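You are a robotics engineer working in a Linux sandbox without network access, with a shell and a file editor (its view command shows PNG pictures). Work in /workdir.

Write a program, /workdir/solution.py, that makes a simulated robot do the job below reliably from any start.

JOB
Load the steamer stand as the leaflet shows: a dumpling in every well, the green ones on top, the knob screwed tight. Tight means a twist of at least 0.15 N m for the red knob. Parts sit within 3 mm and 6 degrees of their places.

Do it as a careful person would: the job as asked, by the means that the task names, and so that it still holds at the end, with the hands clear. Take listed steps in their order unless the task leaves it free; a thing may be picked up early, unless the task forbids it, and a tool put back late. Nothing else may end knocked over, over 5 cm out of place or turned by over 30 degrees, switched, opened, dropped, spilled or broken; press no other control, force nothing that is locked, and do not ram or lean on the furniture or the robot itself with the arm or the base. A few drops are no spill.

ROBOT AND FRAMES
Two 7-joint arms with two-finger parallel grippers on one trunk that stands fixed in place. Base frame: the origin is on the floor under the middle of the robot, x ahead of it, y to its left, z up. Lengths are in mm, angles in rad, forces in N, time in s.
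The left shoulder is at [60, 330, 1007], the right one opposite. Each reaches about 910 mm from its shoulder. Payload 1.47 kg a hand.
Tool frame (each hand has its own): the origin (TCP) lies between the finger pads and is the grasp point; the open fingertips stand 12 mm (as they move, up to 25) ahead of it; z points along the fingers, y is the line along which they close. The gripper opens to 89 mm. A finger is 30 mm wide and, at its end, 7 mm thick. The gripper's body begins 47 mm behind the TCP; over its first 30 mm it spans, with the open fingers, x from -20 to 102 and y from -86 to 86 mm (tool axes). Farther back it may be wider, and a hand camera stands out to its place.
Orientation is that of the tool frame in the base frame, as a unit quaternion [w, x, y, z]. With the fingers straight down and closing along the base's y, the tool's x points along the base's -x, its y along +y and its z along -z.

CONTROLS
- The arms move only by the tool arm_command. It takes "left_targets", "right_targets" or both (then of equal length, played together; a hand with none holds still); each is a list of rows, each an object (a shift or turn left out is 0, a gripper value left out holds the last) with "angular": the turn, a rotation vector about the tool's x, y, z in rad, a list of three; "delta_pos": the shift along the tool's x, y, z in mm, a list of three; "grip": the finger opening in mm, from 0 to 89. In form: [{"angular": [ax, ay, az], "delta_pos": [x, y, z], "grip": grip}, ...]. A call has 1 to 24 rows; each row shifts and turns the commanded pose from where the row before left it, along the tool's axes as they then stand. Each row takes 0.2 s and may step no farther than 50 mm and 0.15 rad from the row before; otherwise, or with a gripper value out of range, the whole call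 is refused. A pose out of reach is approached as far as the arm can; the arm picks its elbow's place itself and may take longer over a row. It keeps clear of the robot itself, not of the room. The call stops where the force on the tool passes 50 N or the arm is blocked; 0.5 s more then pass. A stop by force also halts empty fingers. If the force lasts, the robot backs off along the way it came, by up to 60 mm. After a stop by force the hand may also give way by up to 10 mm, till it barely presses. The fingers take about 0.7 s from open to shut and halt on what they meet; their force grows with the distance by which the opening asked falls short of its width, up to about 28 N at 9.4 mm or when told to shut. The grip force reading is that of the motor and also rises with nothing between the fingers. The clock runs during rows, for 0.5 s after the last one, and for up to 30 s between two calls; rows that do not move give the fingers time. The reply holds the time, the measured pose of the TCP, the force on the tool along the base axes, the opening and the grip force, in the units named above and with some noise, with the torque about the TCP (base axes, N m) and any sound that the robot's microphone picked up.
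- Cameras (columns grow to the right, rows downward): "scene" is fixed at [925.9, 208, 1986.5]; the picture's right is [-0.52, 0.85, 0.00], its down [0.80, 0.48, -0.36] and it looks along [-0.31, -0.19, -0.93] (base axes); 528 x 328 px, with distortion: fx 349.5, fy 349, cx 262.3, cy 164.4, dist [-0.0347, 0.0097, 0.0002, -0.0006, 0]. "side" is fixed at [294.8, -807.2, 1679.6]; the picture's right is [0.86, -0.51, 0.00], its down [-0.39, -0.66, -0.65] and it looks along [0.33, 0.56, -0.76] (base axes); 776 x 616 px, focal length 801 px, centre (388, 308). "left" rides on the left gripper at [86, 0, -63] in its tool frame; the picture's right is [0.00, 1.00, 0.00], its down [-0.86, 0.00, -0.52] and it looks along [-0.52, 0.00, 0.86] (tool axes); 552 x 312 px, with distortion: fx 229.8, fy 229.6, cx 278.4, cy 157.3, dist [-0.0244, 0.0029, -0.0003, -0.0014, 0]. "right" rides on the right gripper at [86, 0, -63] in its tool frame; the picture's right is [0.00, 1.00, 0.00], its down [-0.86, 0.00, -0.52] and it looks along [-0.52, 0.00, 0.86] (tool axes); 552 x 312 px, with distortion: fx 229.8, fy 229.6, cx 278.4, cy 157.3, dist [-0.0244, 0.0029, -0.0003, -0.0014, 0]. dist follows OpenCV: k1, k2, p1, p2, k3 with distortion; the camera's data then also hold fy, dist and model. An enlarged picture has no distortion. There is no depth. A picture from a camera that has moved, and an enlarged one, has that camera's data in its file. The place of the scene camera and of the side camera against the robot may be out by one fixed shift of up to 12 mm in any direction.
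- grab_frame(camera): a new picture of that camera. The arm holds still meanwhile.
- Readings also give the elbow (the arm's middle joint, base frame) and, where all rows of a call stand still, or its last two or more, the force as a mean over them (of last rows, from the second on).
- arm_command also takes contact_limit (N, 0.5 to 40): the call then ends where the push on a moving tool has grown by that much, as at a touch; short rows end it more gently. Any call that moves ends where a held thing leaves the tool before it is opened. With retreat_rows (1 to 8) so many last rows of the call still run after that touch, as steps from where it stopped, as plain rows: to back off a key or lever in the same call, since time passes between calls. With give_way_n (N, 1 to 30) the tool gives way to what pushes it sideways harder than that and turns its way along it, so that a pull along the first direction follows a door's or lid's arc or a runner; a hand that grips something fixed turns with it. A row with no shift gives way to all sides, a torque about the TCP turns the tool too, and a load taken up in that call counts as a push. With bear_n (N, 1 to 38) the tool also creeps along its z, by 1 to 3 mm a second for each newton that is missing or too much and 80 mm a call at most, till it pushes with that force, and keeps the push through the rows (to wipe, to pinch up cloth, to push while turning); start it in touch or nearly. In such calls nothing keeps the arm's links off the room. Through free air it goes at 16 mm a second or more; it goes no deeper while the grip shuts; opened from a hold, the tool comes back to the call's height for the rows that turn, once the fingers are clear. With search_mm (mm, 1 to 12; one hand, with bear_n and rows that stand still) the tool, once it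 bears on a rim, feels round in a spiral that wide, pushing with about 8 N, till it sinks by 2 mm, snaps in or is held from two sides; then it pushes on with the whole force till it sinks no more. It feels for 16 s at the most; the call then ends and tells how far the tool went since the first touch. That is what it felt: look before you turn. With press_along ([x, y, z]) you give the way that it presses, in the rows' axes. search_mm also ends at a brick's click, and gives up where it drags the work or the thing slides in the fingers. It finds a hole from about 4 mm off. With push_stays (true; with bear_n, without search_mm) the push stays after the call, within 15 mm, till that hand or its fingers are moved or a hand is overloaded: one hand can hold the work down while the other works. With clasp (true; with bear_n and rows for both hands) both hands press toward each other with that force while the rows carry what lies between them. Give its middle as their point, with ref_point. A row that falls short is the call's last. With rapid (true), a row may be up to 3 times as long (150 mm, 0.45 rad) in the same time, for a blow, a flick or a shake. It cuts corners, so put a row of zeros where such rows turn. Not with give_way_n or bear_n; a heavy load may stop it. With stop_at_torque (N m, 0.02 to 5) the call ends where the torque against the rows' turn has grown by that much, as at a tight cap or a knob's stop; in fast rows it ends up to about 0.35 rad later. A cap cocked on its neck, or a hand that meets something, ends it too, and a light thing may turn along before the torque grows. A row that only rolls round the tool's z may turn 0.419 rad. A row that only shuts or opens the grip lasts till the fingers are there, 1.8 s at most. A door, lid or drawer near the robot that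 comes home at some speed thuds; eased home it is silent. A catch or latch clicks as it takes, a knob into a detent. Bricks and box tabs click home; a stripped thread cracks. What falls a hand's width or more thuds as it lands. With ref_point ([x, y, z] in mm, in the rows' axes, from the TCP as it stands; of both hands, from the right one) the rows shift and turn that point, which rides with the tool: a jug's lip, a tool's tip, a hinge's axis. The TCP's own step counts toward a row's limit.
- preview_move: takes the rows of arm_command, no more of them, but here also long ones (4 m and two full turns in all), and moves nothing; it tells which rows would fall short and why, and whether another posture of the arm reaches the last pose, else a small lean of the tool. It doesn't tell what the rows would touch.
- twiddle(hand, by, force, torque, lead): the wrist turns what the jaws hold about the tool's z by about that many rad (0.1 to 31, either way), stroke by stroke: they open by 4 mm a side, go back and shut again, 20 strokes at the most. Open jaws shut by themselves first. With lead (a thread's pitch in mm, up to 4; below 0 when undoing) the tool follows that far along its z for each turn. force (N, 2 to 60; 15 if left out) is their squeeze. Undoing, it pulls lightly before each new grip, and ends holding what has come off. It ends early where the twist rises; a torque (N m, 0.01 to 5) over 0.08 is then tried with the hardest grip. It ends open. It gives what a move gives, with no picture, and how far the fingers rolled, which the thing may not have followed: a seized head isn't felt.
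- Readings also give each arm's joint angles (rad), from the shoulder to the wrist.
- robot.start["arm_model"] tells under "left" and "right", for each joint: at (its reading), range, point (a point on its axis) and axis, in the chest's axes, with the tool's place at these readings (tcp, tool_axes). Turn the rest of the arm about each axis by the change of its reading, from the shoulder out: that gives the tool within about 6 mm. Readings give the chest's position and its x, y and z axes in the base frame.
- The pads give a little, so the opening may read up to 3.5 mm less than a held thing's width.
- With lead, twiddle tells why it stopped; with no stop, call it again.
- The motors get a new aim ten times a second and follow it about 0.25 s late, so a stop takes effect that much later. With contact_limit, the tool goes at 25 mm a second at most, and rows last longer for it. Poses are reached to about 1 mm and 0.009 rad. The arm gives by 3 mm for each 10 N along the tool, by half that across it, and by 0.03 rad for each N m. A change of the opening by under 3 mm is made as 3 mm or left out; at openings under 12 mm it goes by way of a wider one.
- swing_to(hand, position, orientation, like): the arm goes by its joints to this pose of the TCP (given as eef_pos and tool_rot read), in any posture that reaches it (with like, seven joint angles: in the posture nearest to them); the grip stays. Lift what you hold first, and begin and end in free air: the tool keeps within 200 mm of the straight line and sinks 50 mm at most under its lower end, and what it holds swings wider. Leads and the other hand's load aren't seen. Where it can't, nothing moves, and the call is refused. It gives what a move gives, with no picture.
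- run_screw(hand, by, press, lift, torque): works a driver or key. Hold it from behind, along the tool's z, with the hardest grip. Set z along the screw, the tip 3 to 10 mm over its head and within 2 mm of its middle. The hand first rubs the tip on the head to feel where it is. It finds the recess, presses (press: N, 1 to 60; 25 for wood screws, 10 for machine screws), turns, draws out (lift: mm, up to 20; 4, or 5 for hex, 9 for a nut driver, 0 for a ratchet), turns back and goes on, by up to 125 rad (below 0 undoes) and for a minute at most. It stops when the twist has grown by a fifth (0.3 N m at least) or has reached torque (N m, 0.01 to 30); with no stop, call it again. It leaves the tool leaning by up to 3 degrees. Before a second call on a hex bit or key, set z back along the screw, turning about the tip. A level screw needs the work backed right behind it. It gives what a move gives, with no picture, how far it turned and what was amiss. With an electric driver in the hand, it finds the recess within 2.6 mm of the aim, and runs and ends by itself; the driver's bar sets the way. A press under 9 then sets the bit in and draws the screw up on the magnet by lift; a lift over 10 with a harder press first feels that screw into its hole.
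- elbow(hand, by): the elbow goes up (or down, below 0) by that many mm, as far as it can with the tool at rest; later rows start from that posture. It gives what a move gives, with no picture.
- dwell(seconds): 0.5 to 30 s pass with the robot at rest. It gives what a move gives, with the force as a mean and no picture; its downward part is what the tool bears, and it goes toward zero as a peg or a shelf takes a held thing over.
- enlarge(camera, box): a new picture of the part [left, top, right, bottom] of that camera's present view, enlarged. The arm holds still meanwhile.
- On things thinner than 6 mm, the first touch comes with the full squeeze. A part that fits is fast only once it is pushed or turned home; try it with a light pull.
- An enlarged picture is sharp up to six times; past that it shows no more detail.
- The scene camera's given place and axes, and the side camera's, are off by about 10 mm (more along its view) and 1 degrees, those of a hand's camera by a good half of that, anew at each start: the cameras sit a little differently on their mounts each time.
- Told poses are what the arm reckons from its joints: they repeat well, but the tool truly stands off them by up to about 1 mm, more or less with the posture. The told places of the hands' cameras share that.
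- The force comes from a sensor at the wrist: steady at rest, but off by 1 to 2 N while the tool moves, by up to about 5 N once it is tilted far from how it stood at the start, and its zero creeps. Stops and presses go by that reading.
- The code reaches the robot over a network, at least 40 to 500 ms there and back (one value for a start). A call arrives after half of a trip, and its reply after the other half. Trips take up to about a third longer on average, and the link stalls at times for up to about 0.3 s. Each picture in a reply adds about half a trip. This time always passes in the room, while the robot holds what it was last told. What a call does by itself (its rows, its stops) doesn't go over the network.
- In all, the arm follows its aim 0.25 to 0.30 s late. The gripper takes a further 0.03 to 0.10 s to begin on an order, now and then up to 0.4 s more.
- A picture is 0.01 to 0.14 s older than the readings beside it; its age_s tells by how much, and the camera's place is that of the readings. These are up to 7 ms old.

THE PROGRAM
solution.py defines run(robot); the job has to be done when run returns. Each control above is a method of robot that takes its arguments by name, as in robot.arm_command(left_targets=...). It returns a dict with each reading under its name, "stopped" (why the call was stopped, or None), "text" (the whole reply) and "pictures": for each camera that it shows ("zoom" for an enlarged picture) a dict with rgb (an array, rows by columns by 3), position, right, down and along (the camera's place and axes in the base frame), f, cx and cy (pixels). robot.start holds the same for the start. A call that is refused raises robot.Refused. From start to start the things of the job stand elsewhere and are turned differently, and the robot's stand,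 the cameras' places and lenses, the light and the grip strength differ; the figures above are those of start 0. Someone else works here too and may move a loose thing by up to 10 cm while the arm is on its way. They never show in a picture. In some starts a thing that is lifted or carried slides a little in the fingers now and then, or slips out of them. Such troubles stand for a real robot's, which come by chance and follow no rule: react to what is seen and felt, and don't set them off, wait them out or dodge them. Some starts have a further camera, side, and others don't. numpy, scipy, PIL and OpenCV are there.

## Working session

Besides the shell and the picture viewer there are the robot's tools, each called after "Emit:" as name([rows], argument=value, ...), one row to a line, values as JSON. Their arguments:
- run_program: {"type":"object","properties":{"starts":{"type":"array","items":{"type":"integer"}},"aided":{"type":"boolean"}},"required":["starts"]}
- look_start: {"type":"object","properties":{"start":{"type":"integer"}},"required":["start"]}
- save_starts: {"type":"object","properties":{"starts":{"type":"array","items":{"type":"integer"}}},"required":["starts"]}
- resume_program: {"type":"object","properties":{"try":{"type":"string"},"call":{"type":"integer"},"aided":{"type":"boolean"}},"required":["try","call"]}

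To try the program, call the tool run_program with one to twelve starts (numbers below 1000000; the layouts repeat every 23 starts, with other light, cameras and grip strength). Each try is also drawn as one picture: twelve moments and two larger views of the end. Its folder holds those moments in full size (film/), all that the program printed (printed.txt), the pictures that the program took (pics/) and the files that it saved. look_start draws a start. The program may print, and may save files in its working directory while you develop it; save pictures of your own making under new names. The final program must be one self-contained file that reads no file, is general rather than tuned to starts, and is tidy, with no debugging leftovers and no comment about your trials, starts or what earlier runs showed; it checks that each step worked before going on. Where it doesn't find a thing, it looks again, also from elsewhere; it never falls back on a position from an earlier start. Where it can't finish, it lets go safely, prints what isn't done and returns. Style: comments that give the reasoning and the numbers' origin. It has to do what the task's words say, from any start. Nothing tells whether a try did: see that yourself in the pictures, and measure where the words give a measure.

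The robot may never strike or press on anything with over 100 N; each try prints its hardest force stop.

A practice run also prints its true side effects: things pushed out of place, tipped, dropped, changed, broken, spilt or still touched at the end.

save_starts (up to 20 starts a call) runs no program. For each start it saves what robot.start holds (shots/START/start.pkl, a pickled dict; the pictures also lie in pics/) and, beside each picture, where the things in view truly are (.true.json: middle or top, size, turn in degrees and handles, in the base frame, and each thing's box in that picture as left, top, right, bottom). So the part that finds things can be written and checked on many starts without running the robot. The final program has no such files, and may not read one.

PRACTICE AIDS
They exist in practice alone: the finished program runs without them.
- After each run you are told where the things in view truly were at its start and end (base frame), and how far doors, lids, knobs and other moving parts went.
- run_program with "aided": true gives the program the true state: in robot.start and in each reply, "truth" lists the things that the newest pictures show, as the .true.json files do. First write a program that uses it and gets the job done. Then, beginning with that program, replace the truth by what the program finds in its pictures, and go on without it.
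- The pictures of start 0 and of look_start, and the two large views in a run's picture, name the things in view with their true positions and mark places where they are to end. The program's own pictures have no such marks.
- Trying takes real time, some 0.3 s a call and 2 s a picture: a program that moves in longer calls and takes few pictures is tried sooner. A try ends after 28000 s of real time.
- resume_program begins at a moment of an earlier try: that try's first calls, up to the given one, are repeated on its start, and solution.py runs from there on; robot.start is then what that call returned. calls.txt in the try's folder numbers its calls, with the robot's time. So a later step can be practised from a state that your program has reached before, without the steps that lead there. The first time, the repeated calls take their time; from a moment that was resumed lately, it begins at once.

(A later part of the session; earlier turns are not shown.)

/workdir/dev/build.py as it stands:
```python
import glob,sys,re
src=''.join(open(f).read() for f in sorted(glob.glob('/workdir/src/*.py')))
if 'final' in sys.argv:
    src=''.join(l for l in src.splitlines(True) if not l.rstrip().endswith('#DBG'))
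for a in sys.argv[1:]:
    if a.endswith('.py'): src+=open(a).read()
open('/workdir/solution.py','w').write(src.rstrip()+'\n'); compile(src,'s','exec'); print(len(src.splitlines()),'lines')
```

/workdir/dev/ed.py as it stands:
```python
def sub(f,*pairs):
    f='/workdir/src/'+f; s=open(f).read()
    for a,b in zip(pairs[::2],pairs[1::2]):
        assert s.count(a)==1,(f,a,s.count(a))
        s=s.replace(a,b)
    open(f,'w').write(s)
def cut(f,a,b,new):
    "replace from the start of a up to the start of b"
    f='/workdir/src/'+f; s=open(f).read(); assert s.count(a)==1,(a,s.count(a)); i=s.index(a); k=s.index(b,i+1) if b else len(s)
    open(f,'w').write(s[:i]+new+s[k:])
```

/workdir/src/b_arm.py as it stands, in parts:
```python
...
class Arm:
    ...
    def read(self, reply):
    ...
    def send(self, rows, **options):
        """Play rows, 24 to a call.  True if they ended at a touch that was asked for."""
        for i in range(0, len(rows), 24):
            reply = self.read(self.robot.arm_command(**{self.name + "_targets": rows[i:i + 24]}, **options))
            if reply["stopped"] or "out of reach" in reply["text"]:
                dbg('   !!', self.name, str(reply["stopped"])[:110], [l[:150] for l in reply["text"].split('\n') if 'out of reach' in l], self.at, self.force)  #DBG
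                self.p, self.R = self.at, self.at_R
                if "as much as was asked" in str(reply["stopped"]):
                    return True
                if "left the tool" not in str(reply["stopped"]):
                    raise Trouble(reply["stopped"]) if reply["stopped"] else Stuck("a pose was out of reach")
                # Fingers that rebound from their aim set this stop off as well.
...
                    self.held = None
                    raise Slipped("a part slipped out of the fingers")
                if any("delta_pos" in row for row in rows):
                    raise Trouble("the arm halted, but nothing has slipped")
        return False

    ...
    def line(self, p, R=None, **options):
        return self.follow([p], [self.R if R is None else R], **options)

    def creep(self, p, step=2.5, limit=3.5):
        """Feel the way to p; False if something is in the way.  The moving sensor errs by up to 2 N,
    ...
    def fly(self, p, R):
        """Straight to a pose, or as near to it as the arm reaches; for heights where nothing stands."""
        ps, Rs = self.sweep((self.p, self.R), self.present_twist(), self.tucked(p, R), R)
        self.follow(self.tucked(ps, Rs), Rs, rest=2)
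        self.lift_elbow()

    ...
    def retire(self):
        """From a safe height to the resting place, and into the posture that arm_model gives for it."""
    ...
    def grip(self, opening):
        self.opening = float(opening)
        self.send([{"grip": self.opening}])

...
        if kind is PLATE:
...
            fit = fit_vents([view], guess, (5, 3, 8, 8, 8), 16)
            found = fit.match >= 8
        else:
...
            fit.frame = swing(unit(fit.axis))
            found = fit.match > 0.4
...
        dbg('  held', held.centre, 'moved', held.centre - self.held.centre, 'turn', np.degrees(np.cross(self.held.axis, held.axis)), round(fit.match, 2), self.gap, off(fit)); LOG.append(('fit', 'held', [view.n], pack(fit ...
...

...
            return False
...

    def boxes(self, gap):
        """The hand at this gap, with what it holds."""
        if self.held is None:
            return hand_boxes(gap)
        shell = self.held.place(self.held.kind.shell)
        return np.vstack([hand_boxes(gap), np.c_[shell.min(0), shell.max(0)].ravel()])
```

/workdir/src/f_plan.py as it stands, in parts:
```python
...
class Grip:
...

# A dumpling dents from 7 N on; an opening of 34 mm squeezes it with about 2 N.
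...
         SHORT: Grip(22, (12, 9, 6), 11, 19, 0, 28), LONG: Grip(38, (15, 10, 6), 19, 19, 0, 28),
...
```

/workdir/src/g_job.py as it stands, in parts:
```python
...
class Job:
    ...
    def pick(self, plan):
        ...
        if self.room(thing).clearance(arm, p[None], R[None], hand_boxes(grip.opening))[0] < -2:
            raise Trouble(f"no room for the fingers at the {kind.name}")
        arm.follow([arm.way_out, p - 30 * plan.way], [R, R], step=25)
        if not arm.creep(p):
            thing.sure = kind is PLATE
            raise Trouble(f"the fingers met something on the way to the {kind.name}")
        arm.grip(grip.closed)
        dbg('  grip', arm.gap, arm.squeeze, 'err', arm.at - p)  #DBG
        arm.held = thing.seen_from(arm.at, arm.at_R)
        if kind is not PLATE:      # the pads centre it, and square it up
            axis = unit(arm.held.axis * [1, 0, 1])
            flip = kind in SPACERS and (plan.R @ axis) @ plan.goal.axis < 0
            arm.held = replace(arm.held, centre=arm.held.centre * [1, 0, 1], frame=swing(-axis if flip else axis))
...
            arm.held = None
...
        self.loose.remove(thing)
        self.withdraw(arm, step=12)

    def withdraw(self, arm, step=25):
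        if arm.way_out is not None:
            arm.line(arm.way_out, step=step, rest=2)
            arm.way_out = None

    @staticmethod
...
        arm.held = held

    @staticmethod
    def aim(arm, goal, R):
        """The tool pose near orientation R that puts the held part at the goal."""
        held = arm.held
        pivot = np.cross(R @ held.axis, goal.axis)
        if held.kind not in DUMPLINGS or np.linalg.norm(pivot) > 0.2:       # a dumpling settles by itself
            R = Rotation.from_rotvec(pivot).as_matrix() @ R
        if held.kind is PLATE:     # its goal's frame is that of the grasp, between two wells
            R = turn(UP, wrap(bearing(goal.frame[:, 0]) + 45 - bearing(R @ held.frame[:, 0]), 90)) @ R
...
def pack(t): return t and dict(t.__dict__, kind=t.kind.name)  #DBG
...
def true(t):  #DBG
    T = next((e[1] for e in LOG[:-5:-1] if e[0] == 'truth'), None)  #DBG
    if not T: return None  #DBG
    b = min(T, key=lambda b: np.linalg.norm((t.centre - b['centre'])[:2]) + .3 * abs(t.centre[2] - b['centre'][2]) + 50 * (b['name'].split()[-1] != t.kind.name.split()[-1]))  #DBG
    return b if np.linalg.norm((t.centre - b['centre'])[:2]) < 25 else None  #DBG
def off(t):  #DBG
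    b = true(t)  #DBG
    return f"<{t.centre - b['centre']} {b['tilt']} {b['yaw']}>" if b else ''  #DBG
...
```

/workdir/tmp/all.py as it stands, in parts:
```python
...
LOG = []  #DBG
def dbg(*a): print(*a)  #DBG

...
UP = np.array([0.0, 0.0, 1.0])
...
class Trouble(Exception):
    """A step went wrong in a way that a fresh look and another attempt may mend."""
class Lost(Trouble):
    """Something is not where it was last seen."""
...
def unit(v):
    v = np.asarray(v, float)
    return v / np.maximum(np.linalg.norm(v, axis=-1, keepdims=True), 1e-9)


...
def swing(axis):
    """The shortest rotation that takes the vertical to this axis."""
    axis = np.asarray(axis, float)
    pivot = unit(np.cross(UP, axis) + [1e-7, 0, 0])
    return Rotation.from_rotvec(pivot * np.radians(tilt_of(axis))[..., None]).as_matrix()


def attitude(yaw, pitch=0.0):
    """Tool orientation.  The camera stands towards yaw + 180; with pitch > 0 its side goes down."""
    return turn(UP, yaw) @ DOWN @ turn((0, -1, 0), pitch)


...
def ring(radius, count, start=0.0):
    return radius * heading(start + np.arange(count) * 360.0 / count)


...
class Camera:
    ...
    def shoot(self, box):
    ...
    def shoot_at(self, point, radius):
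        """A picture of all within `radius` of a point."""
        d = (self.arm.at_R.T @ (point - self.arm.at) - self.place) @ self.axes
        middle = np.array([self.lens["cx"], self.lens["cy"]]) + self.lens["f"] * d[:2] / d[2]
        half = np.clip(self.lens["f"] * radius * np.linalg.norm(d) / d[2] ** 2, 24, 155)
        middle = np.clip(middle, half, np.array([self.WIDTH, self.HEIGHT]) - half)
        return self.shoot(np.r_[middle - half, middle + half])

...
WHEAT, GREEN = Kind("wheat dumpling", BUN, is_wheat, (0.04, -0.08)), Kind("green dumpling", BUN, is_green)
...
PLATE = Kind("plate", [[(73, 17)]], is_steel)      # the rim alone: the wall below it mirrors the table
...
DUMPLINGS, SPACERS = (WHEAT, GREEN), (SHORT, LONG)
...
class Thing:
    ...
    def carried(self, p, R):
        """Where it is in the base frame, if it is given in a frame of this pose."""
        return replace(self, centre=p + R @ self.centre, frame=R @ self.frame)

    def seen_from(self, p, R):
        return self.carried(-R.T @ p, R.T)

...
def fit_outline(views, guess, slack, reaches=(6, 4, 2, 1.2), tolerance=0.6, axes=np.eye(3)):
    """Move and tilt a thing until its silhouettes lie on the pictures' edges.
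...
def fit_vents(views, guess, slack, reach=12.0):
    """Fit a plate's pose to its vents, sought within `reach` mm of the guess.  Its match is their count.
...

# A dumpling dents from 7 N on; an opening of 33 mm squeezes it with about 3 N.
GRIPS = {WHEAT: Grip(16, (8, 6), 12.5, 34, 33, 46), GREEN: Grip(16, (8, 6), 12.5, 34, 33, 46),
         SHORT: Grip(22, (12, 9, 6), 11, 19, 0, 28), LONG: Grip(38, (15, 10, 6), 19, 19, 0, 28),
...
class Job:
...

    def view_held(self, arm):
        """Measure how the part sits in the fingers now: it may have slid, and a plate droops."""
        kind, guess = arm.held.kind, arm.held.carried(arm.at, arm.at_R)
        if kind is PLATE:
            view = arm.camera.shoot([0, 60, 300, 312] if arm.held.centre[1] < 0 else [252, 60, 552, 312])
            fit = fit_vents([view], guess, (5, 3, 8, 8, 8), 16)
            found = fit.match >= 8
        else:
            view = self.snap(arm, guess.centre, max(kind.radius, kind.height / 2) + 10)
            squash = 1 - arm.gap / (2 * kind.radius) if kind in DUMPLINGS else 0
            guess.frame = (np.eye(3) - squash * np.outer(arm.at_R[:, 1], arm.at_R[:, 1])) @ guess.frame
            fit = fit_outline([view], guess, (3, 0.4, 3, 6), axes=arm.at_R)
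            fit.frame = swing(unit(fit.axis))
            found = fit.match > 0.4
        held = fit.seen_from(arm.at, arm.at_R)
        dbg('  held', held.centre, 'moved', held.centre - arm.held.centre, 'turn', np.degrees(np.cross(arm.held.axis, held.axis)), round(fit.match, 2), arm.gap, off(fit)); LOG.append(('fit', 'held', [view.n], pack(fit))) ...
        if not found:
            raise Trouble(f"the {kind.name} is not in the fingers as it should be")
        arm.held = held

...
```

Emit:
run_program(starts=[11], aided=true)

```text
start 11: the program ran to its end; ended at 311 s after 234 calls; force stops 0; side effects: none; picture: runs/025_start11/film.png
truly, at the start (base frame, mm): steamer stand middle [628.0, -10.0, 853.0], turned -90.0 degrees; short spacer middle [547.0, -129.0, 780.0], turned 6.0 degrees; steamer plate middle [603.0, 514.0, 777.0], turned 151.0 degrees; wheat dumpling middle [680.0, -201.0, 783.0], turned 73.0 degrees; wheat dumpling middle [609.0, -341.0, 783.0], turned 71.0 degrees; wheat dumpling middle [537.0, -201.0, 783.0], turned 104.0 degrees; wheat dumpling middle [676.0, -268.0, 783.0], turned 137.0 degrees; long spacer middle [498.0, -135.0, 788.0], turned 162.0 degrees; steamer plate middle [566.0, 302.0, 777.0], turned -70.0 degrees; wheat dumpling middle [512.0, -443.0, 783.0], turned 116.0 degrees; wheat dumpling middle [540.0, -270.0, 783.0], turned -154.0 degrees; wheat dumpling middle [614.0, -178.0, 783.0], turned -142.0 degrees; wheat dumpling middle [516.0, -24.0, 783.0], turned 31.0 degrees; long spacer middle [725.0, -72.0, 788.0], turned 142.0 degrees; steamer plate middle [650.0, 154.0, 777.0], turned -50.0 degrees; spinach dumpling middle [536.0, -336.0, 783.0], turned -81.0 degrees
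truly, at the end (base frame, mm): steamer stand middle [628.0, -10.0, 853.0], turned -90.0 degrees; short spacer middle [547.0, -129.0, 780.0], turned 6.0 degrees; steamer plate middle [603.0, 514.0, 777.0], turned 151.0 degrees; wheat dumpling middle [682.0, -201.0, 783.0], turned 74.0 degrees; wheat dumpling middle [608.0, -341.0, 783.0], turned 71.0 degrees; wheat dumpling middle [538.0, -201.0, 783.0], turned 102.0 degrees; wheat dumpling middle [676.0, -269.0, 783.0], turned 135.0 degrees; long spacer middle [498.0, -135.0, 788.0], turned 162.0 degrees; steamer plate middle [566.0, 302.0, 777.0], turned -70.0 degrees; wheat dumpling middle [512.0, -443.0, 783.0], turned 117.0 degrees; wheat dumpling middle [540.0, -270.0, 783.0], turned -154.0 degrees; wheat dumpling middle [614.0, -178.0, 783.0], turned -142.0 degrees; wheat dumpling middle [516.0, -24.0, 783.0], turned 31.0 degrees; long spacer middle [725.0, -72.0, 788.0], turned 142.0 degrees; steamer plate middle [650.0, 154.0, 777.0], turned -50.0 degrees; spinach dumpling middle [536.0, -336.0, 783.0], turned -81.0 degrees
2  0. ]
(34.3, 35.6, 3.4) (35.2, 1.5) ('up', 35.2, 1.8) z 808.0
(39.5, 39.6, 0.0) (34.3, 34.4, 2.7) (34.4, 2.7) ('up', 34.4, 2.8) z 808.0
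   !! right stopped in row 1 (right hand): the held thing left the tool; the commanded pose is now the measured one [] [ 680.5 -200.4  802.3] [-0.3 -0.1  0.1]
(42, 41.6, 0.0) (38, 38.0, 0.2) (34.3, 31.2, 0.0) (35.2, 1.7) ('up', 35.2, 2.3) z 808.0
(34.3, 34.4, 2.8) (34.4, 2.3) ('up', 34.4, 2.5) z 808.0
(34.3, 35.2, 1.9) (35.2, 1.8) ('up', 35.2, 2.2) z 808.0
(39.5, 39.6, 0.1) (34.3, 34.4, 3.1) (34.4, 2.3) ('up', 34.4, 3.1) z 809.0
(42, 41.6, 0.0) (38, 38.0, 1.0) (34.3, 34.0, 3.5) (34.0, 3.3) ('up', 34.0, 3.7) z 808.0
(34.3, 35.2, 2.2) (35.2, 1.9) ('up', 35.2, 2.1) z 809.0
(34.3, 35.2, 2.5) (35.2, 2.6) ('up', 34.8, 1.8) z 809.0
   !! right stopped in row 1 (right hand): the held thing left the tool; the commanded pose is now the measured one [] [ 537.4 -201.2  800.6] [ 0.1 -0.2 -0.1]
(39.5, 39.6, 0.1) (34.3, 36.9, 0.0) (34.8, 1.5) ('up', 34.8, 1.5) z 809.0
(42, 42.4, 0.1) (38, 38.4, 0.0) (34.3, 34.4, 2.3) (34.4, 2.1) ('up', 34.4, 1.8) z 808.0
(34.3, 34.8, 1.9) (34.8, 1.3) ('up', 34.8, 1.6) z 808.0
   !! right stopped in row 1 (right hand): the held thing left the tool; the commanded pose is now the measured one [] [ 676.3 -267.4  800.8] [ 0.  -0.1  0.2]
(34.3, 35.2, 2.7) (35.2, 2.2) ('up', 35.2, 1.8) z 809.0
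   !! right stopped in row 1 (right hand): the held thing left the tool; the commanded pose is now the measured one [] [ 675.7 -269.1  801.9] [ 0.  -0.2  0.3]
(39.5, 39.6, 0.0) (34.3, 35.2, 2.9) (34.8, 1.7) ('up', 34.8, 1.5) z 808.0
   !! right stopped in row 1 (right hand): the held thing left the tool; the commanded pose is now the measured one [] [ 675.8 -269.4  801.5] [-0.1 -0.2  0.3]
(42, 41.6, 0.1) (38, 37.6, 0.1) (34.3, 35.2, 3.5) (34.8, 1.8) ('up', 34.8, 2.2) z 808.0
   !! right stopped in row 1 (right hand): the held thing left the tool; the commanded pose is now the measured one [] [ 677.2 -269.   801.5] [ 0.  -0.2  0.2]
(34.3, 35.6, 1.5) (34.4, 5.0) ('up', 35.2, 1.5) z 808.0
(34.3, 35.2, 1.7) (35.2, 1.5) ('up', 34.8, 1.8) z 808.0
   !! right stopped in row 1 (right hand): the held thing left the tool; the commanded pose is now the measured one [] [ 511.9 -442.8  801.9] [ 0.2 -0.2  0. ]
(39.5, 39.6, 0.2) (34.3, 35.2, 0.2) (35.2, 1.5) ('up', 35.2, 0.3) z 808.0
(42, 42.0, 0.0) (38, 38.0, 0.1) (34.3, 34.4, 1.3) (34.4, 1.1) ('up', 34.4, 1.3) z 808.0
(34.3, 34.0, 2.9) (34.0, 2.3) ('up', 34.0, 2.0) z 808.0
real 520
```

```bash
cd /workdir && grep -h 'lowered' runs/022_start11/printed.txt runs/020*/printed.txt | cut -c10-32 | tr '\n' ' '; python3 - <<'E'
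import sys; sys.path.insert(0,'dev')
from ed import *
cut('b_arm.py','    def grips(self, kind):','    def boxes(self','''    def see_held(self):
        """How the part sits in the fingers now (it may have slid, and a plate droops); None if it isn't seen."""
        kind, guess = self.held.kind, self.held.carried(self.at, self.at_R)
        if kind is PLATE:
            view = self.camera.shoot([0, 60, 300, 312] if self.held.centre[1] < 0 else [252, 60, 552, 312])
            fit = fit_vents([view], guess, (5, 3, 8, 8, 8), 16)
            found = fit.match >= 8
        else:
            view = self.camera.shoot_at(guess.centre, max(kind.radius, kind.height / 2) + 10)
            squash = 1 - self.gap / (2 * kind.radius) if kind in DUMPLINGS else 0
            guess.frame = (np.eye(3) - squash * np.outer(self.at_R[:, 1], self.at_R[:, 1])) @ guess.frame
            fit = fit_outline([view], guess, (3, 0.4, 3, 6), axes=self.at_R)
            fit.frame = swing(unit(fit.axis))
            found = fit.match > 0.4
        held = fit.seen_from(self.at, self.at_R)
        dbg('  held', held.centre, 'moved', held.centre - self.held.centre, 'turn', np.degrees(np.cross(self.held.axis, held.axis)), round(fit.match, 2), self.gap, off(fit)); LOG.append(('fit', 'held', [view.n], pack(fit), true(fit)))  #DBG
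        return held if found else None

    def grips(self):
        """Whether the fingers, once at rest, are closed on the part that they should hold."""
        squeeze = np.mean([self.read(self.robot.dwell(seconds=0.5))[self.name + "_grasp_force"] for _ in range(2)])
        if abs(self.gap - GRIPS[self.held.kind].width) > 4:
            return False
        # Empty fingers read up to 0.5 N, and at times a dumpling reads no more.
        return squeeze > 1 or self.see_held() is not None

''')
sub('b_arm.py','if self.held and not self.grips(self.held.kind):','if self.held and not self.grips():')
cut('g_job.py','    def view_held(self, arm):','    @staticmethod\n    def aim','''    @staticmethod
    def view_held(arm):
        held = arm.see_held()
        if held is None:
            raise Trouble(f"the {arm.held.kind.name} is not in the fingers as it should be")
        arm.held = held

''')
cut('g_job.py','        if not arm.grips(kind):','        self.withdraw(arm, step=12)','''        arm.held = thing.seen_from(arm.at, arm.at_R)
        if kind is not PLATE:      # the pads centre it, and square it up
            axis = unit(arm.held.axis * [1, 0, 1])
            flip = kind in SPACERS and (plan.R @ axis) @ plan.goal.axis < 0
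            arm.held = replace(arm.held, centre=arm.held.centre * [1, 0, 1], frame=swing(-axis if flip else axis))
        if not arm.grips():
            arm.held = None
            raise Lost(f"the fingers missed the {kind.name}")
        self.loose.remove(thing)
''')
sub('g_job.py','not arm.grips(arm.held.kind)','not arm.grips()')
sub('f_plan.py','''an opening of 33 mm squeezes it with about 3 N.
GRIPS = {WHEAT: Grip(16, (8, 6), 12.5, 34, 33, 46), GREEN: Grip(16, (8, 6), 12.5, 34, 33, 46),''','''an opening of 34 mm squeezes it with about 2 N.
GRIPS = {WHEAT: Grip(16, (8, 6), 12.5, 34.8, 34, 46), GREEN: Grip(16, (8, 6), 12.5, 34.8, 34, 46),''')
E
cat > dev/t2.py <<'E'
def work(self):
    R_=self.robot; TT=R_.start['truth']
    c=np.array([t for t in TT if t['name']=='wheat dumpling' and t['tilt']==0 and t['centre'][2]==783 and t['centre'][1]<-150][0]['centre'],float)
    pl=min([t for t in TT if 'plate' in t['name']],key=lambda t:t['centre'][1])
    well=np.r_[pl['centre'][:2],0]+min(ring(43,4,pl['yaw']+45),key=lambda w:w[0]+w[1]); well[2]=769+4
    for a in self.arms: a.retire()
    a=self.arms[1]; R=attitude(200)
    def tr(c): 
        r=R_.grab_frame(camera='right'); return min([b for b in r['truth'] if b['name']=='wheat dumpling'],key=lambda b:np.linalg.norm(np.array(b['centre'])-c))
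    def servo(p):
        out=[(a.at-p).round(1)]
        for _ in range(2): a.line(a.p+(p-a.at),rest=1); out.append((a.at-p).round(1))
        return out
    a.fly(np.r_[c[:2],1000],R); a.grip(46); a.line(np.r_[c[:2],835],rest=2)
    c=np.array(tr(c)['centre'],float); p=np.r_[c[:2],769+8+24.5]; a.line(p+UP*35); a.line(p,step=8); a.grip(34); a.line(np.r_[c[:2],1000])
    a.fly(np.r_[well[:2],1000],R); q=well+UP*32.5
    for d in (0,0),(3,0),(-3,0),(5,0),(-5,0),(0,4),(0,-4),(7,0),(0,6),(-9,0):
        g=q+np.r_[d,0]; a.line(g+UP*25); a.line(g+UP*6,step=3); s=servo(g+UP*6)
        ok=a.creep(a.p-UP*5.3,step=2); e=(a.at-g).round(1); a.grip(46); a.line(g+UP*35,step=10,rest=3)
        b=tr(well); c=np.array(b['centre'],float)
        dbg(d,*s,ok,e,'->',(c-well).round(1),b['tilt'])
        p=np.r_[c[:2],q[2]]; a.line(p+UP*25); a.line(p,step=5); a.grip(34); a.line(p+UP*25,step=10)
    a.line(q+UP*25); a.line(q,step=5); a.grip(46); a.line(q+UP*60)
Job.work=work
E
python3 dev/build.py dev/t2.py
```

```text
 [ 0.83 -0.4   0.86] [   [-0.49  0.36  0.58] [-  [-0.24 -0.26  0.77] [-  [-1.12 -0.28 -1.54] [-  [ 2.21 -1.14  2.04] [-  [ 2.61 -0.56  2.65] [-  [0.17 0.48 3.41] [-0.2  [-3.07  0.31 -0.61] [0  [-0.78  0.54  0.45] [-  [-1.2   0.18  0.17] [0  [-0.    0.51  0.14] [   [-0.43  0.14  0.  ] [-  [-0.16  0.57 -0.36] [-  [0.58 0.55 0.16] [ 0.2  [-1.18 -0.05 -0.04] [-  [-0.64 -0.29 -0.61] [-  [1.02 0.49 1.4 ] [-0.5  [0.33 1.25 1.54] [-0.9  [ 0.75 -0.73 -0.36] [   [ 1.47 -0.16  0.55] [   [-0.25  0.47  0.22] [1 1774 lines
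```

Emit:
run_program(starts=[17,34], aided=true)

```text
start 17: the program ran to its end; ended at 31 s after 15 calls; force stops 0; side effects: st ball0 is still touched; picture: runs/026_start17/film.png
truly, at the start (base frame, mm): steamer stand middle [628.0, -10.0, 853.0], turned -90.0 degrees; short spacer middle [502.0, 121.0, 780.0], turned -7.0 degrees; steamer plate middle [596.0, 511.0, 777.0], turned 146.0 degrees; wheat dumpling middle [672.0, -182.0, 783.0], turned 93.0 degrees; wheat dumpling middle [636.0, -466.0, 783.0], turned -177.0 degrees; wheat dumpling middle [537.0, -201.0, 783.0], turned 104.0 degrees; wheat dumpling middle [676.0, -268.0, 783.0], turned 137.0 degrees; long spacer middle [580.0, -143.0, 788.0], turned 27.0 degrees; steamer plate middle [566.0, 302.0, 777.0], turned -70.0 degrees; wheat dumpling middle [597.0, -336.0, 783.0], turned -93.0 degrees; wheat dumpling middle [540.0, -270.0, 783.0], turned -154.0 degrees; wheat dumpling middle [679.0, -337.0, 783.0], turned -145.0 degrees; wheat dumpling middle [609.0, -196.0, 783.0], turned -101.0 degrees; long spacer middle [653.0, -120.0, 788.0], turned -90.0 degrees; steamer plate middle [650.0, 154.0, 777.0], turned -50.0 degrees; spinach dumpling middle [536.0, -336.0, 783.0], turned -81.0 degrees
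truly, at the end (base frame, mm): steamer stand middle [628.0, -10.0, 853.0], turned -90.0 degrees; short spacer middle [502.0, 121.0, 780.0], turned -7.0 degrees; steamer plate middle [596.0, 511.0, 777.0], turned 146.0 degrees; wheat dumpling middle [629.0, 95.0, 874.0], turned 93.0 degrees; wheat dumpling middle [636.0, -466.0, 783.0], turned -177.0 degrees; wheat dumpling middle [537.0, -201.0, 783.0], turned 104.0 degrees; wheat dumpling middle [676.0, -268.0, 783.0], turned 137.0 degrees; long spacer middle [580.0, -143.0, 788.0], turned 27.0 degrees; steamer plate middle [566.0, 302.0, 777.0], turned -70.0 degrees; wheat dumpling middle [597.0, -336.0, 783.0], turned -93.0 degrees; wheat dumpling middle [540.0, -270.0, 783.0], turned -154.0 degrees; wheat dumpling middle [679.0, -337.0, 783.0], turned -145.0 degrees; wheat dumpling middle [609.0, -196.0, 783.0], turned -101.0 degrees; long spacer middle [653.0, -120.0, 788.0], turned -90.0 degrees; steamer plate middle [650.0, 154.0, 777.0], turned -50.0 degrees; spinach dumpling middle [536.0, -336.0, 783.0], turned -81.0 degrees
   !! right None ['right hand out of reach, approached as far as the arm can: row 3 (row 3: the arm is stretched; short by 23.0 mm and 0.0 rad)'] [630.3  96.5 893.4] [-0.3 -0.2 -1.2]
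Traceback (most recent call last):
  File "solution.py", line 1747, in run
    Job(robot).work()
    ~~~~~~~~~~~~~~~^^
  File "solution.py", line 1768, in work
    g=q+np.r_[d,0]; a.line(g+UP*25); a.line(g+UP*6,step=3); s=servo(g+UP*6)
                    ~~~~~~^^^^^^^^^
  File "solution.py", line 253, in line
    return self.follow([p], [self.R if R is None else R], **options)
           ~~~~~~~~~~~^^^^^^^^^^^^^^^^^^^^^^^^^^^^^^^^^^^^^^^^^^^^^^
  File "solution.py", line 250, in follow
    return self.send(rows + [{}] * rest, **options)
           ~~~~~~~~~^^^^^^^^^^^^^^^^^^^^^^^^^^^^^^^
  File "solution.py", line 225, in send
    raise Trouble(reply["stopped"]) if reply["stopped"] else Stuck("a pose was out of reach")
<run_path>.Stuck: a pose was out of reach
real 31

start 34: the program ran to its end; ended at 29 s after 14 calls; force stops 0; side effects: none; picture: runs/026_start34/film.png
truly, at the start (base frame, mm): steamer stand middle [628.0, -10.0, 853.0], turned -90.0 degrees; short spacer middle [547.0, -129.0, 780.0], turned 6.0 degrees; steamer plate middle [603.0, 514.0, 777.0], turned 151.0 degrees; wheat dumpling middle [680.0, -201.0, 783.0], turned 73.0 degrees; wheat dumpling middle [609.0, -341.0, 783.0], turned 71.0 degrees; wheat dumpling middle [537.0, -201.0, 783.0], turned 104.0 degrees; wheat dumpling middle [676.0, -268.0, 783.0], turned 137.0 degrees; long spacer middle [498.0, -135.0, 788.0], turned 162.0 degrees; steamer plate middle [566.0, 302.0, 777.0], turned -70.0 degrees; wheat dumpling middle [512.0, -443.0, 783.0], turned 116.0 degrees; wheat dumpling middle [540.0, -270.0, 783.0], turned -154.0 degrees; wheat dumpling middle [614.0, -178.0, 783.0], turned -142.0 degrees; wheat dumpling middle [516.0, -24.0, 783.0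], turned 31.0 degrees; long spacer middle [725.0, -72.0, 788.0], turned 142.0 degrees; steamer plate middle [650.0, 154.0, 777.0], turned -50.0 degrees; spinach dumpling middle [536.0, -336.0, 783.0], turned -81.0 degrees
truly, at the end (base frame, mm): steamer stand middle [628.0, -10.0, 853.0], turned -90.0 degrees; short spacer middle [547.0, -129.0, 780.0], turned 6.0 degrees; steamer plate middle [603.0, 514.0, 777.0], turned 151.0 degrees; wheat dumpling middle [675.0, -187.0, 783.0], turned 77.0 degrees; wheat dumpling middle [609.0, -341.0, 783.0], turned 71.0 degrees; wheat dumpling middle [537.0, -201.0, 783.0], turned 104.0 degrees; wheat dumpling middle [676.0, -268.0, 783.0], turned 137.0 degrees; long spacer middle [498.0, -135.0, 788.0], turned 162.0 degrees; steamer plate middle [566.0, 302.0, 777.0], turned -70.0 degrees; wheat dumpling middle [512.0, -443.0, 783.0], turned 116.0 degrees; wheat dumpling middle [540.0, -270.0, 783.0], turned -154.0 degrees; wheat dumpling middle [614.0, -178.0, 783.0], turned -142.0 degrees; wheat dumpling middle [516.0, -24.0, 783.0], turned 31.0 degrees; long spacer middle [725.0, -72.0, 788.0], turned 142.0 degrees; steamer plate middle [650.0, 154.0, 777.0], turned -50.0 degrees; spinach dumpling middle [536.0, -336.0, 783.0], turned -81.0 degrees
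   !! right stopped in row 5 (right hand): the held thing left the tool; the commanded pose is now the measured one [] [ 679.1 -201.2  969.1] [ 0.2  0.  -0.4]
Traceback (most recent call last):
  File "solution.py", line 1747, in run
    Job(robot).work()
    ~~~~~~~~~~~~~~~^^
  File "solution.py", line 1765, in work
    c=np.array(tr(c)['centre'],float); p=np.r_[c[:2],769+8+24.5]; a.line(p+UP*35); a.line(p,step=8); a.grip(34); a.line(np.r_[c[:2],1000])
                                                                                                                 ~~~~~~^^^^^^^^^^^^^^^^^^^
  File "solution.py", line 253, in line
    return self.follow([p], [self.R if R is None else R], **options)
           ~~~~~~~~~~~^^^^^^^^^^^^^^^^^^^^^^^^^^^^^^^^^^^^^^^^^^^^^^
  File "solution.py", line 250, in follow
    return self.send(rows + [{}] * rest, **options)
           ~~~~~~~~~^^^^^^^^^^^^^^^^^^^^^^^^^^^^^^^
  File "solution.py", line 231, in send
    raise Trouble("the arm halted, but nothing has slipped")
<run_path>.Trouble: the arm halted, but nothing has slipped
real 28
```

```bash
cd /workdir && wc -l src/*.py dev/*.py && cat src/a_basics.py src/b_arm.py
```

```text
   103 src/a_basics.py
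   227 src/b_arm.py
   188 src/c_camera.py
   236 src/d_shapes.py
   220 src/e_scene.py
   207 src/f_plan.py
   569 src/g_job.py
    55 dev/ba.py
    65 dev/base.py
     7 dev/build.py
    36 dev/c1.py
    86 dev/c2.py
    30 dev/col.py
    20 dev/d1.py
     6 dev/d2.py
     8 dev/d3.py
    21 dev/d4.py
    12 dev/d5.py
    14 dev/d6.py
    17 dev/e1.py
    15 dev/e2.py
    33 dev/e3.py
     9 dev/e4.py
    15 dev/e5.py
    40 dev/e6.py
    27 dev/e7.py
    18 dev/e8.py
    18 dev/e9.py
    10 dev/ed.py
    18 dev/f1.py
     8 dev/f2.py
    12 dev/f3.py
    15 dev/fits.py
    25 dev/g1.py
    12 dev/h1.py
    13 dev/h2.py
    12 dev/k2.py
    12 dev/kin.py
    13 dev/lay.py
    60 dev/lib.py
    12 dev/map.py
     6 dev/map2.py
    49 dev/pl.py
    10 dev/prof.py
    19 dev/prof2.py
    24 dev/prof3.py
     6 dev/s1.py
     7 dev/show.py
    29 dev/t1.py
    24 dev/t2.py
     3 dev/v0.py
  2701 total
"""Load the steamer stand as the leaflet shows and screw its knob tight.

Leaflet: short spacer, plate, 4 wheat dumplings, long spacer, plate, 4 wheat dumplings, long spacer,
plate, 4 green dumplings, short spacer, knob.  The tiers stand well above well.

Everything is found with the two hand cameras.  Lengths are in mm and in the base frame unless a name
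or a comment says otherwise.
"""
import math
from dataclasses import dataclass, replace
from functools import cached_property

import cv2
import numpy as np
from scipy import ndimage
from scipy.optimize import least_squares
from scipy.spatial import cKDTree
from scipy.spatial.transform import Rotation
import pickle, time, traceback  #DBG
np.set_printoptions(precision=2, suppress=True, linewidth=200)  #DBG
LOG = []  #DBG
def dbg(*a): print(*a)  #DBG

# ----------------------------------------------------------------------------------------------
# Sizes, measured by triangulation in enlarged hand-camera pictures
# ----------------------------------------------------------------------------------------------
CLOTH_Z = 759.0        # the table's top
BOARD_Z = 769.0        # the long wooden board on it
ROD_TOP = BOARD_Z + 169.0      # the stand's rod, threaded at the top
HUB = 7.5              # a plate's thickness at its hub, where it lies between two spacers

UP = np.array([0.0, 0.0, 1.0])
DOWN = np.diag([-1.0, 1.0, -1.0])            # fingers straight down, camera towards -x


class Failure(Exception):
    """The job cannot be carried on."""


class Trouble(Exception):
    """A step went wrong in a way that a fresh look and another attempt may mend."""


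class Lost(Trouble):
    """Something is not where it was last seen."""


class Stuck(Trouble):
    """A joint has come to its end."""


class Slipped(Lost):
    """A part has left the fingers."""


def turn(axis, degrees):
    """Rotation matrix (or a stack of them) about an axis."""
    return Rotation.from_rotvec(np.multiply.outer(np.radians(degrees), np.asarray(axis, float))).as_matrix()


def unit(v):
    v = np.asarray(v, float)
    return v / np.maximum(np.linalg.norm(v, axis=-1, keepdims=True), 1e-9)


def heading(degrees):
    a = np.radians(degrees)
    return np.stack([np.cos(a), np.sin(a), np.zeros_like(a)], -1)


def bearing(v):
    return np.degrees(np.arctan2(v[..., 1], v[..., 0]))


def wrap(degrees, period=360.0):
    return (degrees + period / 2) % period - period / 2


def tilt_of(axis):
    return np.degrees(np.arccos(np.clip(np.asarray(axis)[..., 2], -1, 1)))


def swing(axis):
    """The shortest rotation that takes the vertical to this axis."""
    axis = np.asarray(axis, float)
    pivot = unit(np.cross(UP, axis) + [1e-7, 0, 0])
    return Rotation.from_rotvec(pivot * np.radians(tilt_of(axis))[..., None]).as_matrix()


def attitude(yaw, pitch=0.0):
    """Tool orientation.  The camera stands towards yaw + 180; with pitch > 0 its side goes down."""
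    return turn(UP, yaw) @ DOWN @ turn((0, -1, 0), pitch)


def apply(R, v):
    """R @ v for stacks of matrices and vectors."""
    return (R @ np.asarray(v, float)[..., None])[..., 0]


def ring(radius, count, start=0.0):
    return radius * heading(start + np.arange(count) * 360.0 / count)


# ----------------------------------------------------------------------------------------------
# The gripper's shape (tool frame) and the arms' motion
# ----------------------------------------------------------------------------------------------
def fingertip(gap):
    """Tool z of the fingertips: they swing on 55 mm links, from 25 at the most to 12 when wide open."""
    return math.sqrt(55.0 ** 2 - (gap / 2 - 9.3) ** 2) - 30.0


def finger_boxes(gap):
    """Both fingers with their links, as rows of x, y and z limits."""
    y, z = gap / 2, fingertip(gap)
    one = [(-16, 16, y, y + 6.5, z - 41, z),           # pad and blade
           (-9, 9, y + 6.5, y + 14, z - 50, z - 8),    # backing
           (-14, 14, y, y + 19, z - 70, z - 39),       # knuckle
           (-8, 8, y, y + 35, -80, z - 50),            # outer link
           (-8, 8, y, y + 52, -85, z - 60)]
    return np.array(one + [(a, b, -d, -c, e, f) for a, b, c, d, e, f in one], float)


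def corners(boxes):
    return np.stack([boxes[..., [i, 2 + j, 4 + k]] for i in (0, 1) for j in (0, 1) for k in (0, 1)], -2)


BODY_BOXES = np.array([(-23, 23, -53, 53, -77, -47), (-31, 31, -53, 53, -110, -77),
                       (-39, 39, -55, 50, -200, -110), (-48, 48, -48, 48, -300, -190),
                       (-57, -33, -19, 19, -125, -82),                                   # counterweight
                       (76, 104, -22, 22, -100, -63), (90, 114, -22, 22, -102, -75),     # camera
                       (38, 80, -9, 9, -132, -95)], float)                               # its bracket


def hand_boxes(gap):
    return np.concatenate([finger_boxes(gap), BODY_BOXES])


class Arm:
    """One arm.  Rows shift the commanded pose, so that pose is tracked here in p and R."""

    # From arm_model: joint 6 lies 247 mm behind the TCP and 76 mm aside, at most 649 mm from the shoulder.
    WRIST_BACK, WRIST_ASIDE, STRETCH = 247.0, 76.0, 649.0

    def __init__(self, robot, name):
        self.robot, self.name = robot, name
        self.side = 1 if name == "left" else -1
        self.shoulder = np.array(robot.start["chest position"]) + robot.start["arm_model"][name]["point"][0]
        self.read(robot.start)
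        self.p, self.R = self.at, self.at_R
        self.rest = np.array([560.0, self.side * 600, 1030])      # above everything, where the other arm never comes
        self.opening = 89.0
        self.held = None       # the part in the fingers, in the tool frame
        self.way_out = None    # while it works among things, the place to which it can safely draw back
        self.camera = Camera(self)

    def read(self, reply):
        get = lambda key: reply[f"{self.name}_{key}"]
        w, x, y, z = get("tool_rot")
        self.at, self.at_R = np.array(get("eef_pos"), float), Rotation.from_quat([x, y, z, w]).as_matrix()
        self.force, self.torque = np.array(get("wrist_force"), float), np.array(get("ft_torque"), float)
        self.gap, self.squeeze = get("finger_gap"), get("grasp_force")
        self.joints, self.elbow = np.array(get("joint angles")), np.array(get("elbow"))
        self.clock = reply["clock"]  #DBG
        if reply.get("truth"): LOG.append(('truth', reply["truth"]))  #DBG
        return reply

    # ---- what the arm can do ----
    def wrist(self, p, R):
        """Joint 6's place with the arm at its longest, for one pose or a stack of them."""
        z = R[..., 2]
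        foot = p - self.WRIST_BACK * z
        to_shoulder = self.shoulder - foot
        return foot + self.WRIST_ASIDE * unit(to_shoulder - (to_shoulder * z).sum(-1, keepdims=True) * z)

    def slack(self, p, R):
        """How much of the arm's length is left over."""
        return self.STRETCH - np.linalg.norm(self.wrist(p, R) - self.shoulder, axis=-1)

    def tucked(self, p, R):
        """These places, drawn in towards the shoulder where they are out of reach."""
        for _ in range(3):
            p = p + unit((self.shoulder - p) * [1, 1, 0]) * np.maximum(3 - self.slack(p, R), 0)[..., None]
        return p

    def clear_of_trunk(self, wrist):
        return (wrist[..., 0] > 230) & (np.linalg.norm(wrist - self.shoulder, axis=-1) > 270)

    def twist(self, p, R):
        """The tool's roll in degrees, 0..360.  Joint 7 ends at 0 and 360, where the camera faces the shoulder."""
        level = np.swapaxes(swing(-R[..., 2]), -1, -2) @ R
        return (bearing(-level[..., 0]) - bearing(p - self.shoulder)) % 360

    def roll_room(self, p, R):
        """Degrees left before joint 7's end, reckoned both from above and along the tool."""
        to_shoulder = apply(np.swapaxes(R, -1, -2), self.shoulder - p)
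        return np.minimum(abs(wrap(self.twist(p, R))), abs(bearing(to_shoulder)))

    def present_twist(self):
        """The commanded twist, on the side of joint 7's end where the joint really is."""
        by_joint = 180 + self.side * math.degrees(self.joints[6])
        return by_joint + wrap(self.twist(self.p, self.R) - by_joint)

    def sweep(self, start, twist, p, R):
        """Poses from start (a pose with this twist) to p, R, rolling the way round that joint 7 allows."""
        p0, R0 = start
        lean0, lean1 = (Rotation.from_matrix(swing(-r[:, 2])).as_rotvec() for r in (R0, R))
        roll = self.twist(p, R) - twist
        count = math.ceil(max(np.linalg.norm(p - p0) / 22, abs(roll) / 4, np.linalg.norm(lean1 - lean0) / 0.07, 1))
        t = np.arange(1, count + 1) / count
        ps = p0 + np.outer(t, p - p0)
        yaws = twist + roll * t + bearing(ps - self.shoulder)
        return ps, Rotation.from_rotvec(lean0 + np.outer(t, lean1 - lean0)).as_matrix() @ attitude(yaws)

    # ---- moving ----
    def send(self, rows, **options):
        """Play rows, 24 to a call.  True if they ended at a touch that was asked for."""
        for i in range(0, len(rows), 24):
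            reply = self.read(self.robot.arm_command(**{self.name + "_targets": rows[i:i + 24]}, **options))
            if reply["stopped"] or "out of reach" in reply["text"]:
                dbg('   !!', self.name, str(reply["stopped"])[:110], [l[:150] for l in reply["text"].split('\n') if 'out of reach' in l], self.at, self.force)  #DBG
                self.p, self.R = self.at, self.at_R
                if "as much as was asked" in str(reply["stopped"]):
                    return True
                if "left the tool" not in str(reply["stopped"]):
                    raise Trouble(reply["stopped"]) if reply["stopped"] else Stuck("a pose was out of reach")
                # Fingers that rebound from their aim set this stop off as well.
                if self.held and not self.grips():
                    self.held = None
                    raise Slipped("a part slipped out of the fingers")
                if any("delta_pos" in row for row in rows):
                    raise Trouble("the arm halted, but nothing has slipped")
        return False

    def follow(self, ps, Rs, step=49.0, rest=0, grip=None, **options):
        """Run through these poses in rows of at most `step` mm and 0.149 rad, then `rest` still rows."""
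        ps, Rs = np.array([self.p, *ps]), Rotation.from_matrix([self.R, *Rs])
        turns = (Rs[:-1].inv() * Rs[1:]).as_rotvec()
        cost = np.maximum(np.linalg.norm(np.diff(ps, axis=0), axis=1) / step, np.linalg.norm(turns, axis=1) / 0.149)
        along = np.r_[0, np.cumsum(cost + 1e-9)]
        rows = []
        for t in np.linspace(0, along[-1], math.ceil(along[-1]) + 1)[1:]:
            i = min(np.searchsorted(along, t), len(cost)) - 1
            part = (t - along[i]) / (along[i + 1] - along[i])
            p, R = ps[i] + part * (ps[i + 1] - ps[i]), (Rs[i] * Rotation.from_rotvec(part * turns[i])).as_matrix()
            rows.append({"delta_pos": (self.R.T @ (p - self.p)).tolist(),
                         "angular": Rotation.from_matrix(self.R.T @ R).as_rotvec().tolist()})
            self.p, self.R = p, R
        if grip is not None:
            rows[0]["grip"] = self.opening = float(grip)
        return self.send(rows + [{}] * rest, **options)

    def line(self, p, R=None, **options):
        return self.follow([p], [self.R if R is None else R], **options)

    def creep(self, p, step=2.5, limit=3.5):
        """Feel the way to p; False if something is in the way.  The moving sensor errs by up to 2 N,
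        so a touch counts only if it comes again at the same place."""
        way, touched = unit(p - self.p), None
        while self.line(p, step=step, contact_limit=limit):
            if touched is not None and (self.at - touched) @ way < 2:
                return False
            touched = self.at
            self.line(touched - 3 * way)
        return True

    def fly(self, p, R):
        """Straight to a pose, or as near to it as the arm reaches; for heights where nothing stands."""
        ps, Rs = self.sweep((self.p, self.R), self.present_twist(), self.tucked(p, R), R)
        self.follow(self.tucked(ps, Rs), Rs, rest=2)
        self.lift_elbow()

    def lift_elbow(self):
        """The elbow drifts sideways as the hand moves about, which in time winds joint 1 up to its end."""
        if 0.4 < abs(self.joints[2]) < 2.7:
            self.read(self.robot.elbow(hand=self.name, by=150))

    @property
    def parked(self):
        return np.linalg.norm(self.p - self.rest) < 5

    def retire(self):
        """From a safe height to the resting place, and into the posture that arm_model gives for it."""
        try:
            if not self.parked:
                self.fly(self.rest, attitude(180))
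        except Stuck:      # a swing may sink by 50 mm and turn the hand over
            self.line(self.tucked(np.r_[self.p[:2], 1120], self.R))
        if abs(self.joints[2]) > 0.4 or not self.parked:
            self.read(self.robot.swing_to(hand=self.name, position=self.rest.tolist(), orientation=[0, 1, 0, 0],
                                          like=[-0.5, 0.27, 0, 1.53, 0, 1.34, -0.5]))
            self.p, self.R = self.at, self.at_R

    def grip(self, opening):
        self.opening = float(opening)
        self.send([{"grip": self.opening}])

    def see_held(self):
        """How the part sits in the fingers now (it may have slid, and a plate droops); None if it isn't seen."""
        kind, guess = self.held.kind, self.held.carried(self.at, self.at_R)
        if kind is PLATE:
            view = self.camera.shoot([0, 60, 300, 312] if self.held.centre[1] < 0 else [252, 60, 552, 312])
            fit = fit_vents([view], guess, (5, 3, 8, 8, 8), 16)
            found = fit.match >= 8
        else:
            view = self.camera.shoot_at(guess.centre, max(kind.radius, kind.height / 2) + 10)
            squash = 1 - self.gap / (2 * kind.radius) if kind in DUMPLINGS else 0
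            guess.frame = (np.eye(3) - squash * np.outer(self.at_R[:, 1], self.at_R[:, 1])) @ guess.frame
            fit = fit_outline([view], guess, (3, 0.4, 3, 6), axes=self.at_R)
            fit.frame = swing(unit(fit.axis))
            found = fit.match > 0.4
        held = fit.seen_from(self.at, self.at_R)
        dbg('  held', held.centre, 'moved', held.centre - self.held.centre, 'turn', np.degrees(np.cross(self.held.axis, held.axis)), round(fit.match, 2), self.gap, off(fit)); LOG.append(('fit', 'held', [view.n], pack(fit), true(fit)))  #DBG
        return held if found else None

    def grips(self):
        """Whether the fingers, once at rest, are closed on the part that they should hold."""
        squeeze = np.mean([self.read(self.robot.dwell(seconds=0.5))[self.name + "_grasp_force"] for _ in range(2)])
        if abs(self.gap - GRIPS[self.held.kind].width) > 4:
            return False
        # Empty fingers read up to 0.5 N, and at times a dumpling reads no more.
        return squeeze > 1 or self.see_held() is not None

    def boxes(self, gap):
        """The hand at this gap, with what it holds."""
        if self.held is None:
            return hand_boxes(gap)
        shell = self.held.place(self.held.kind.shell)
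        return np.vstack([hand_boxes(gap), np.c_[shell.min(0), shell.max(0)].ravel()])
```

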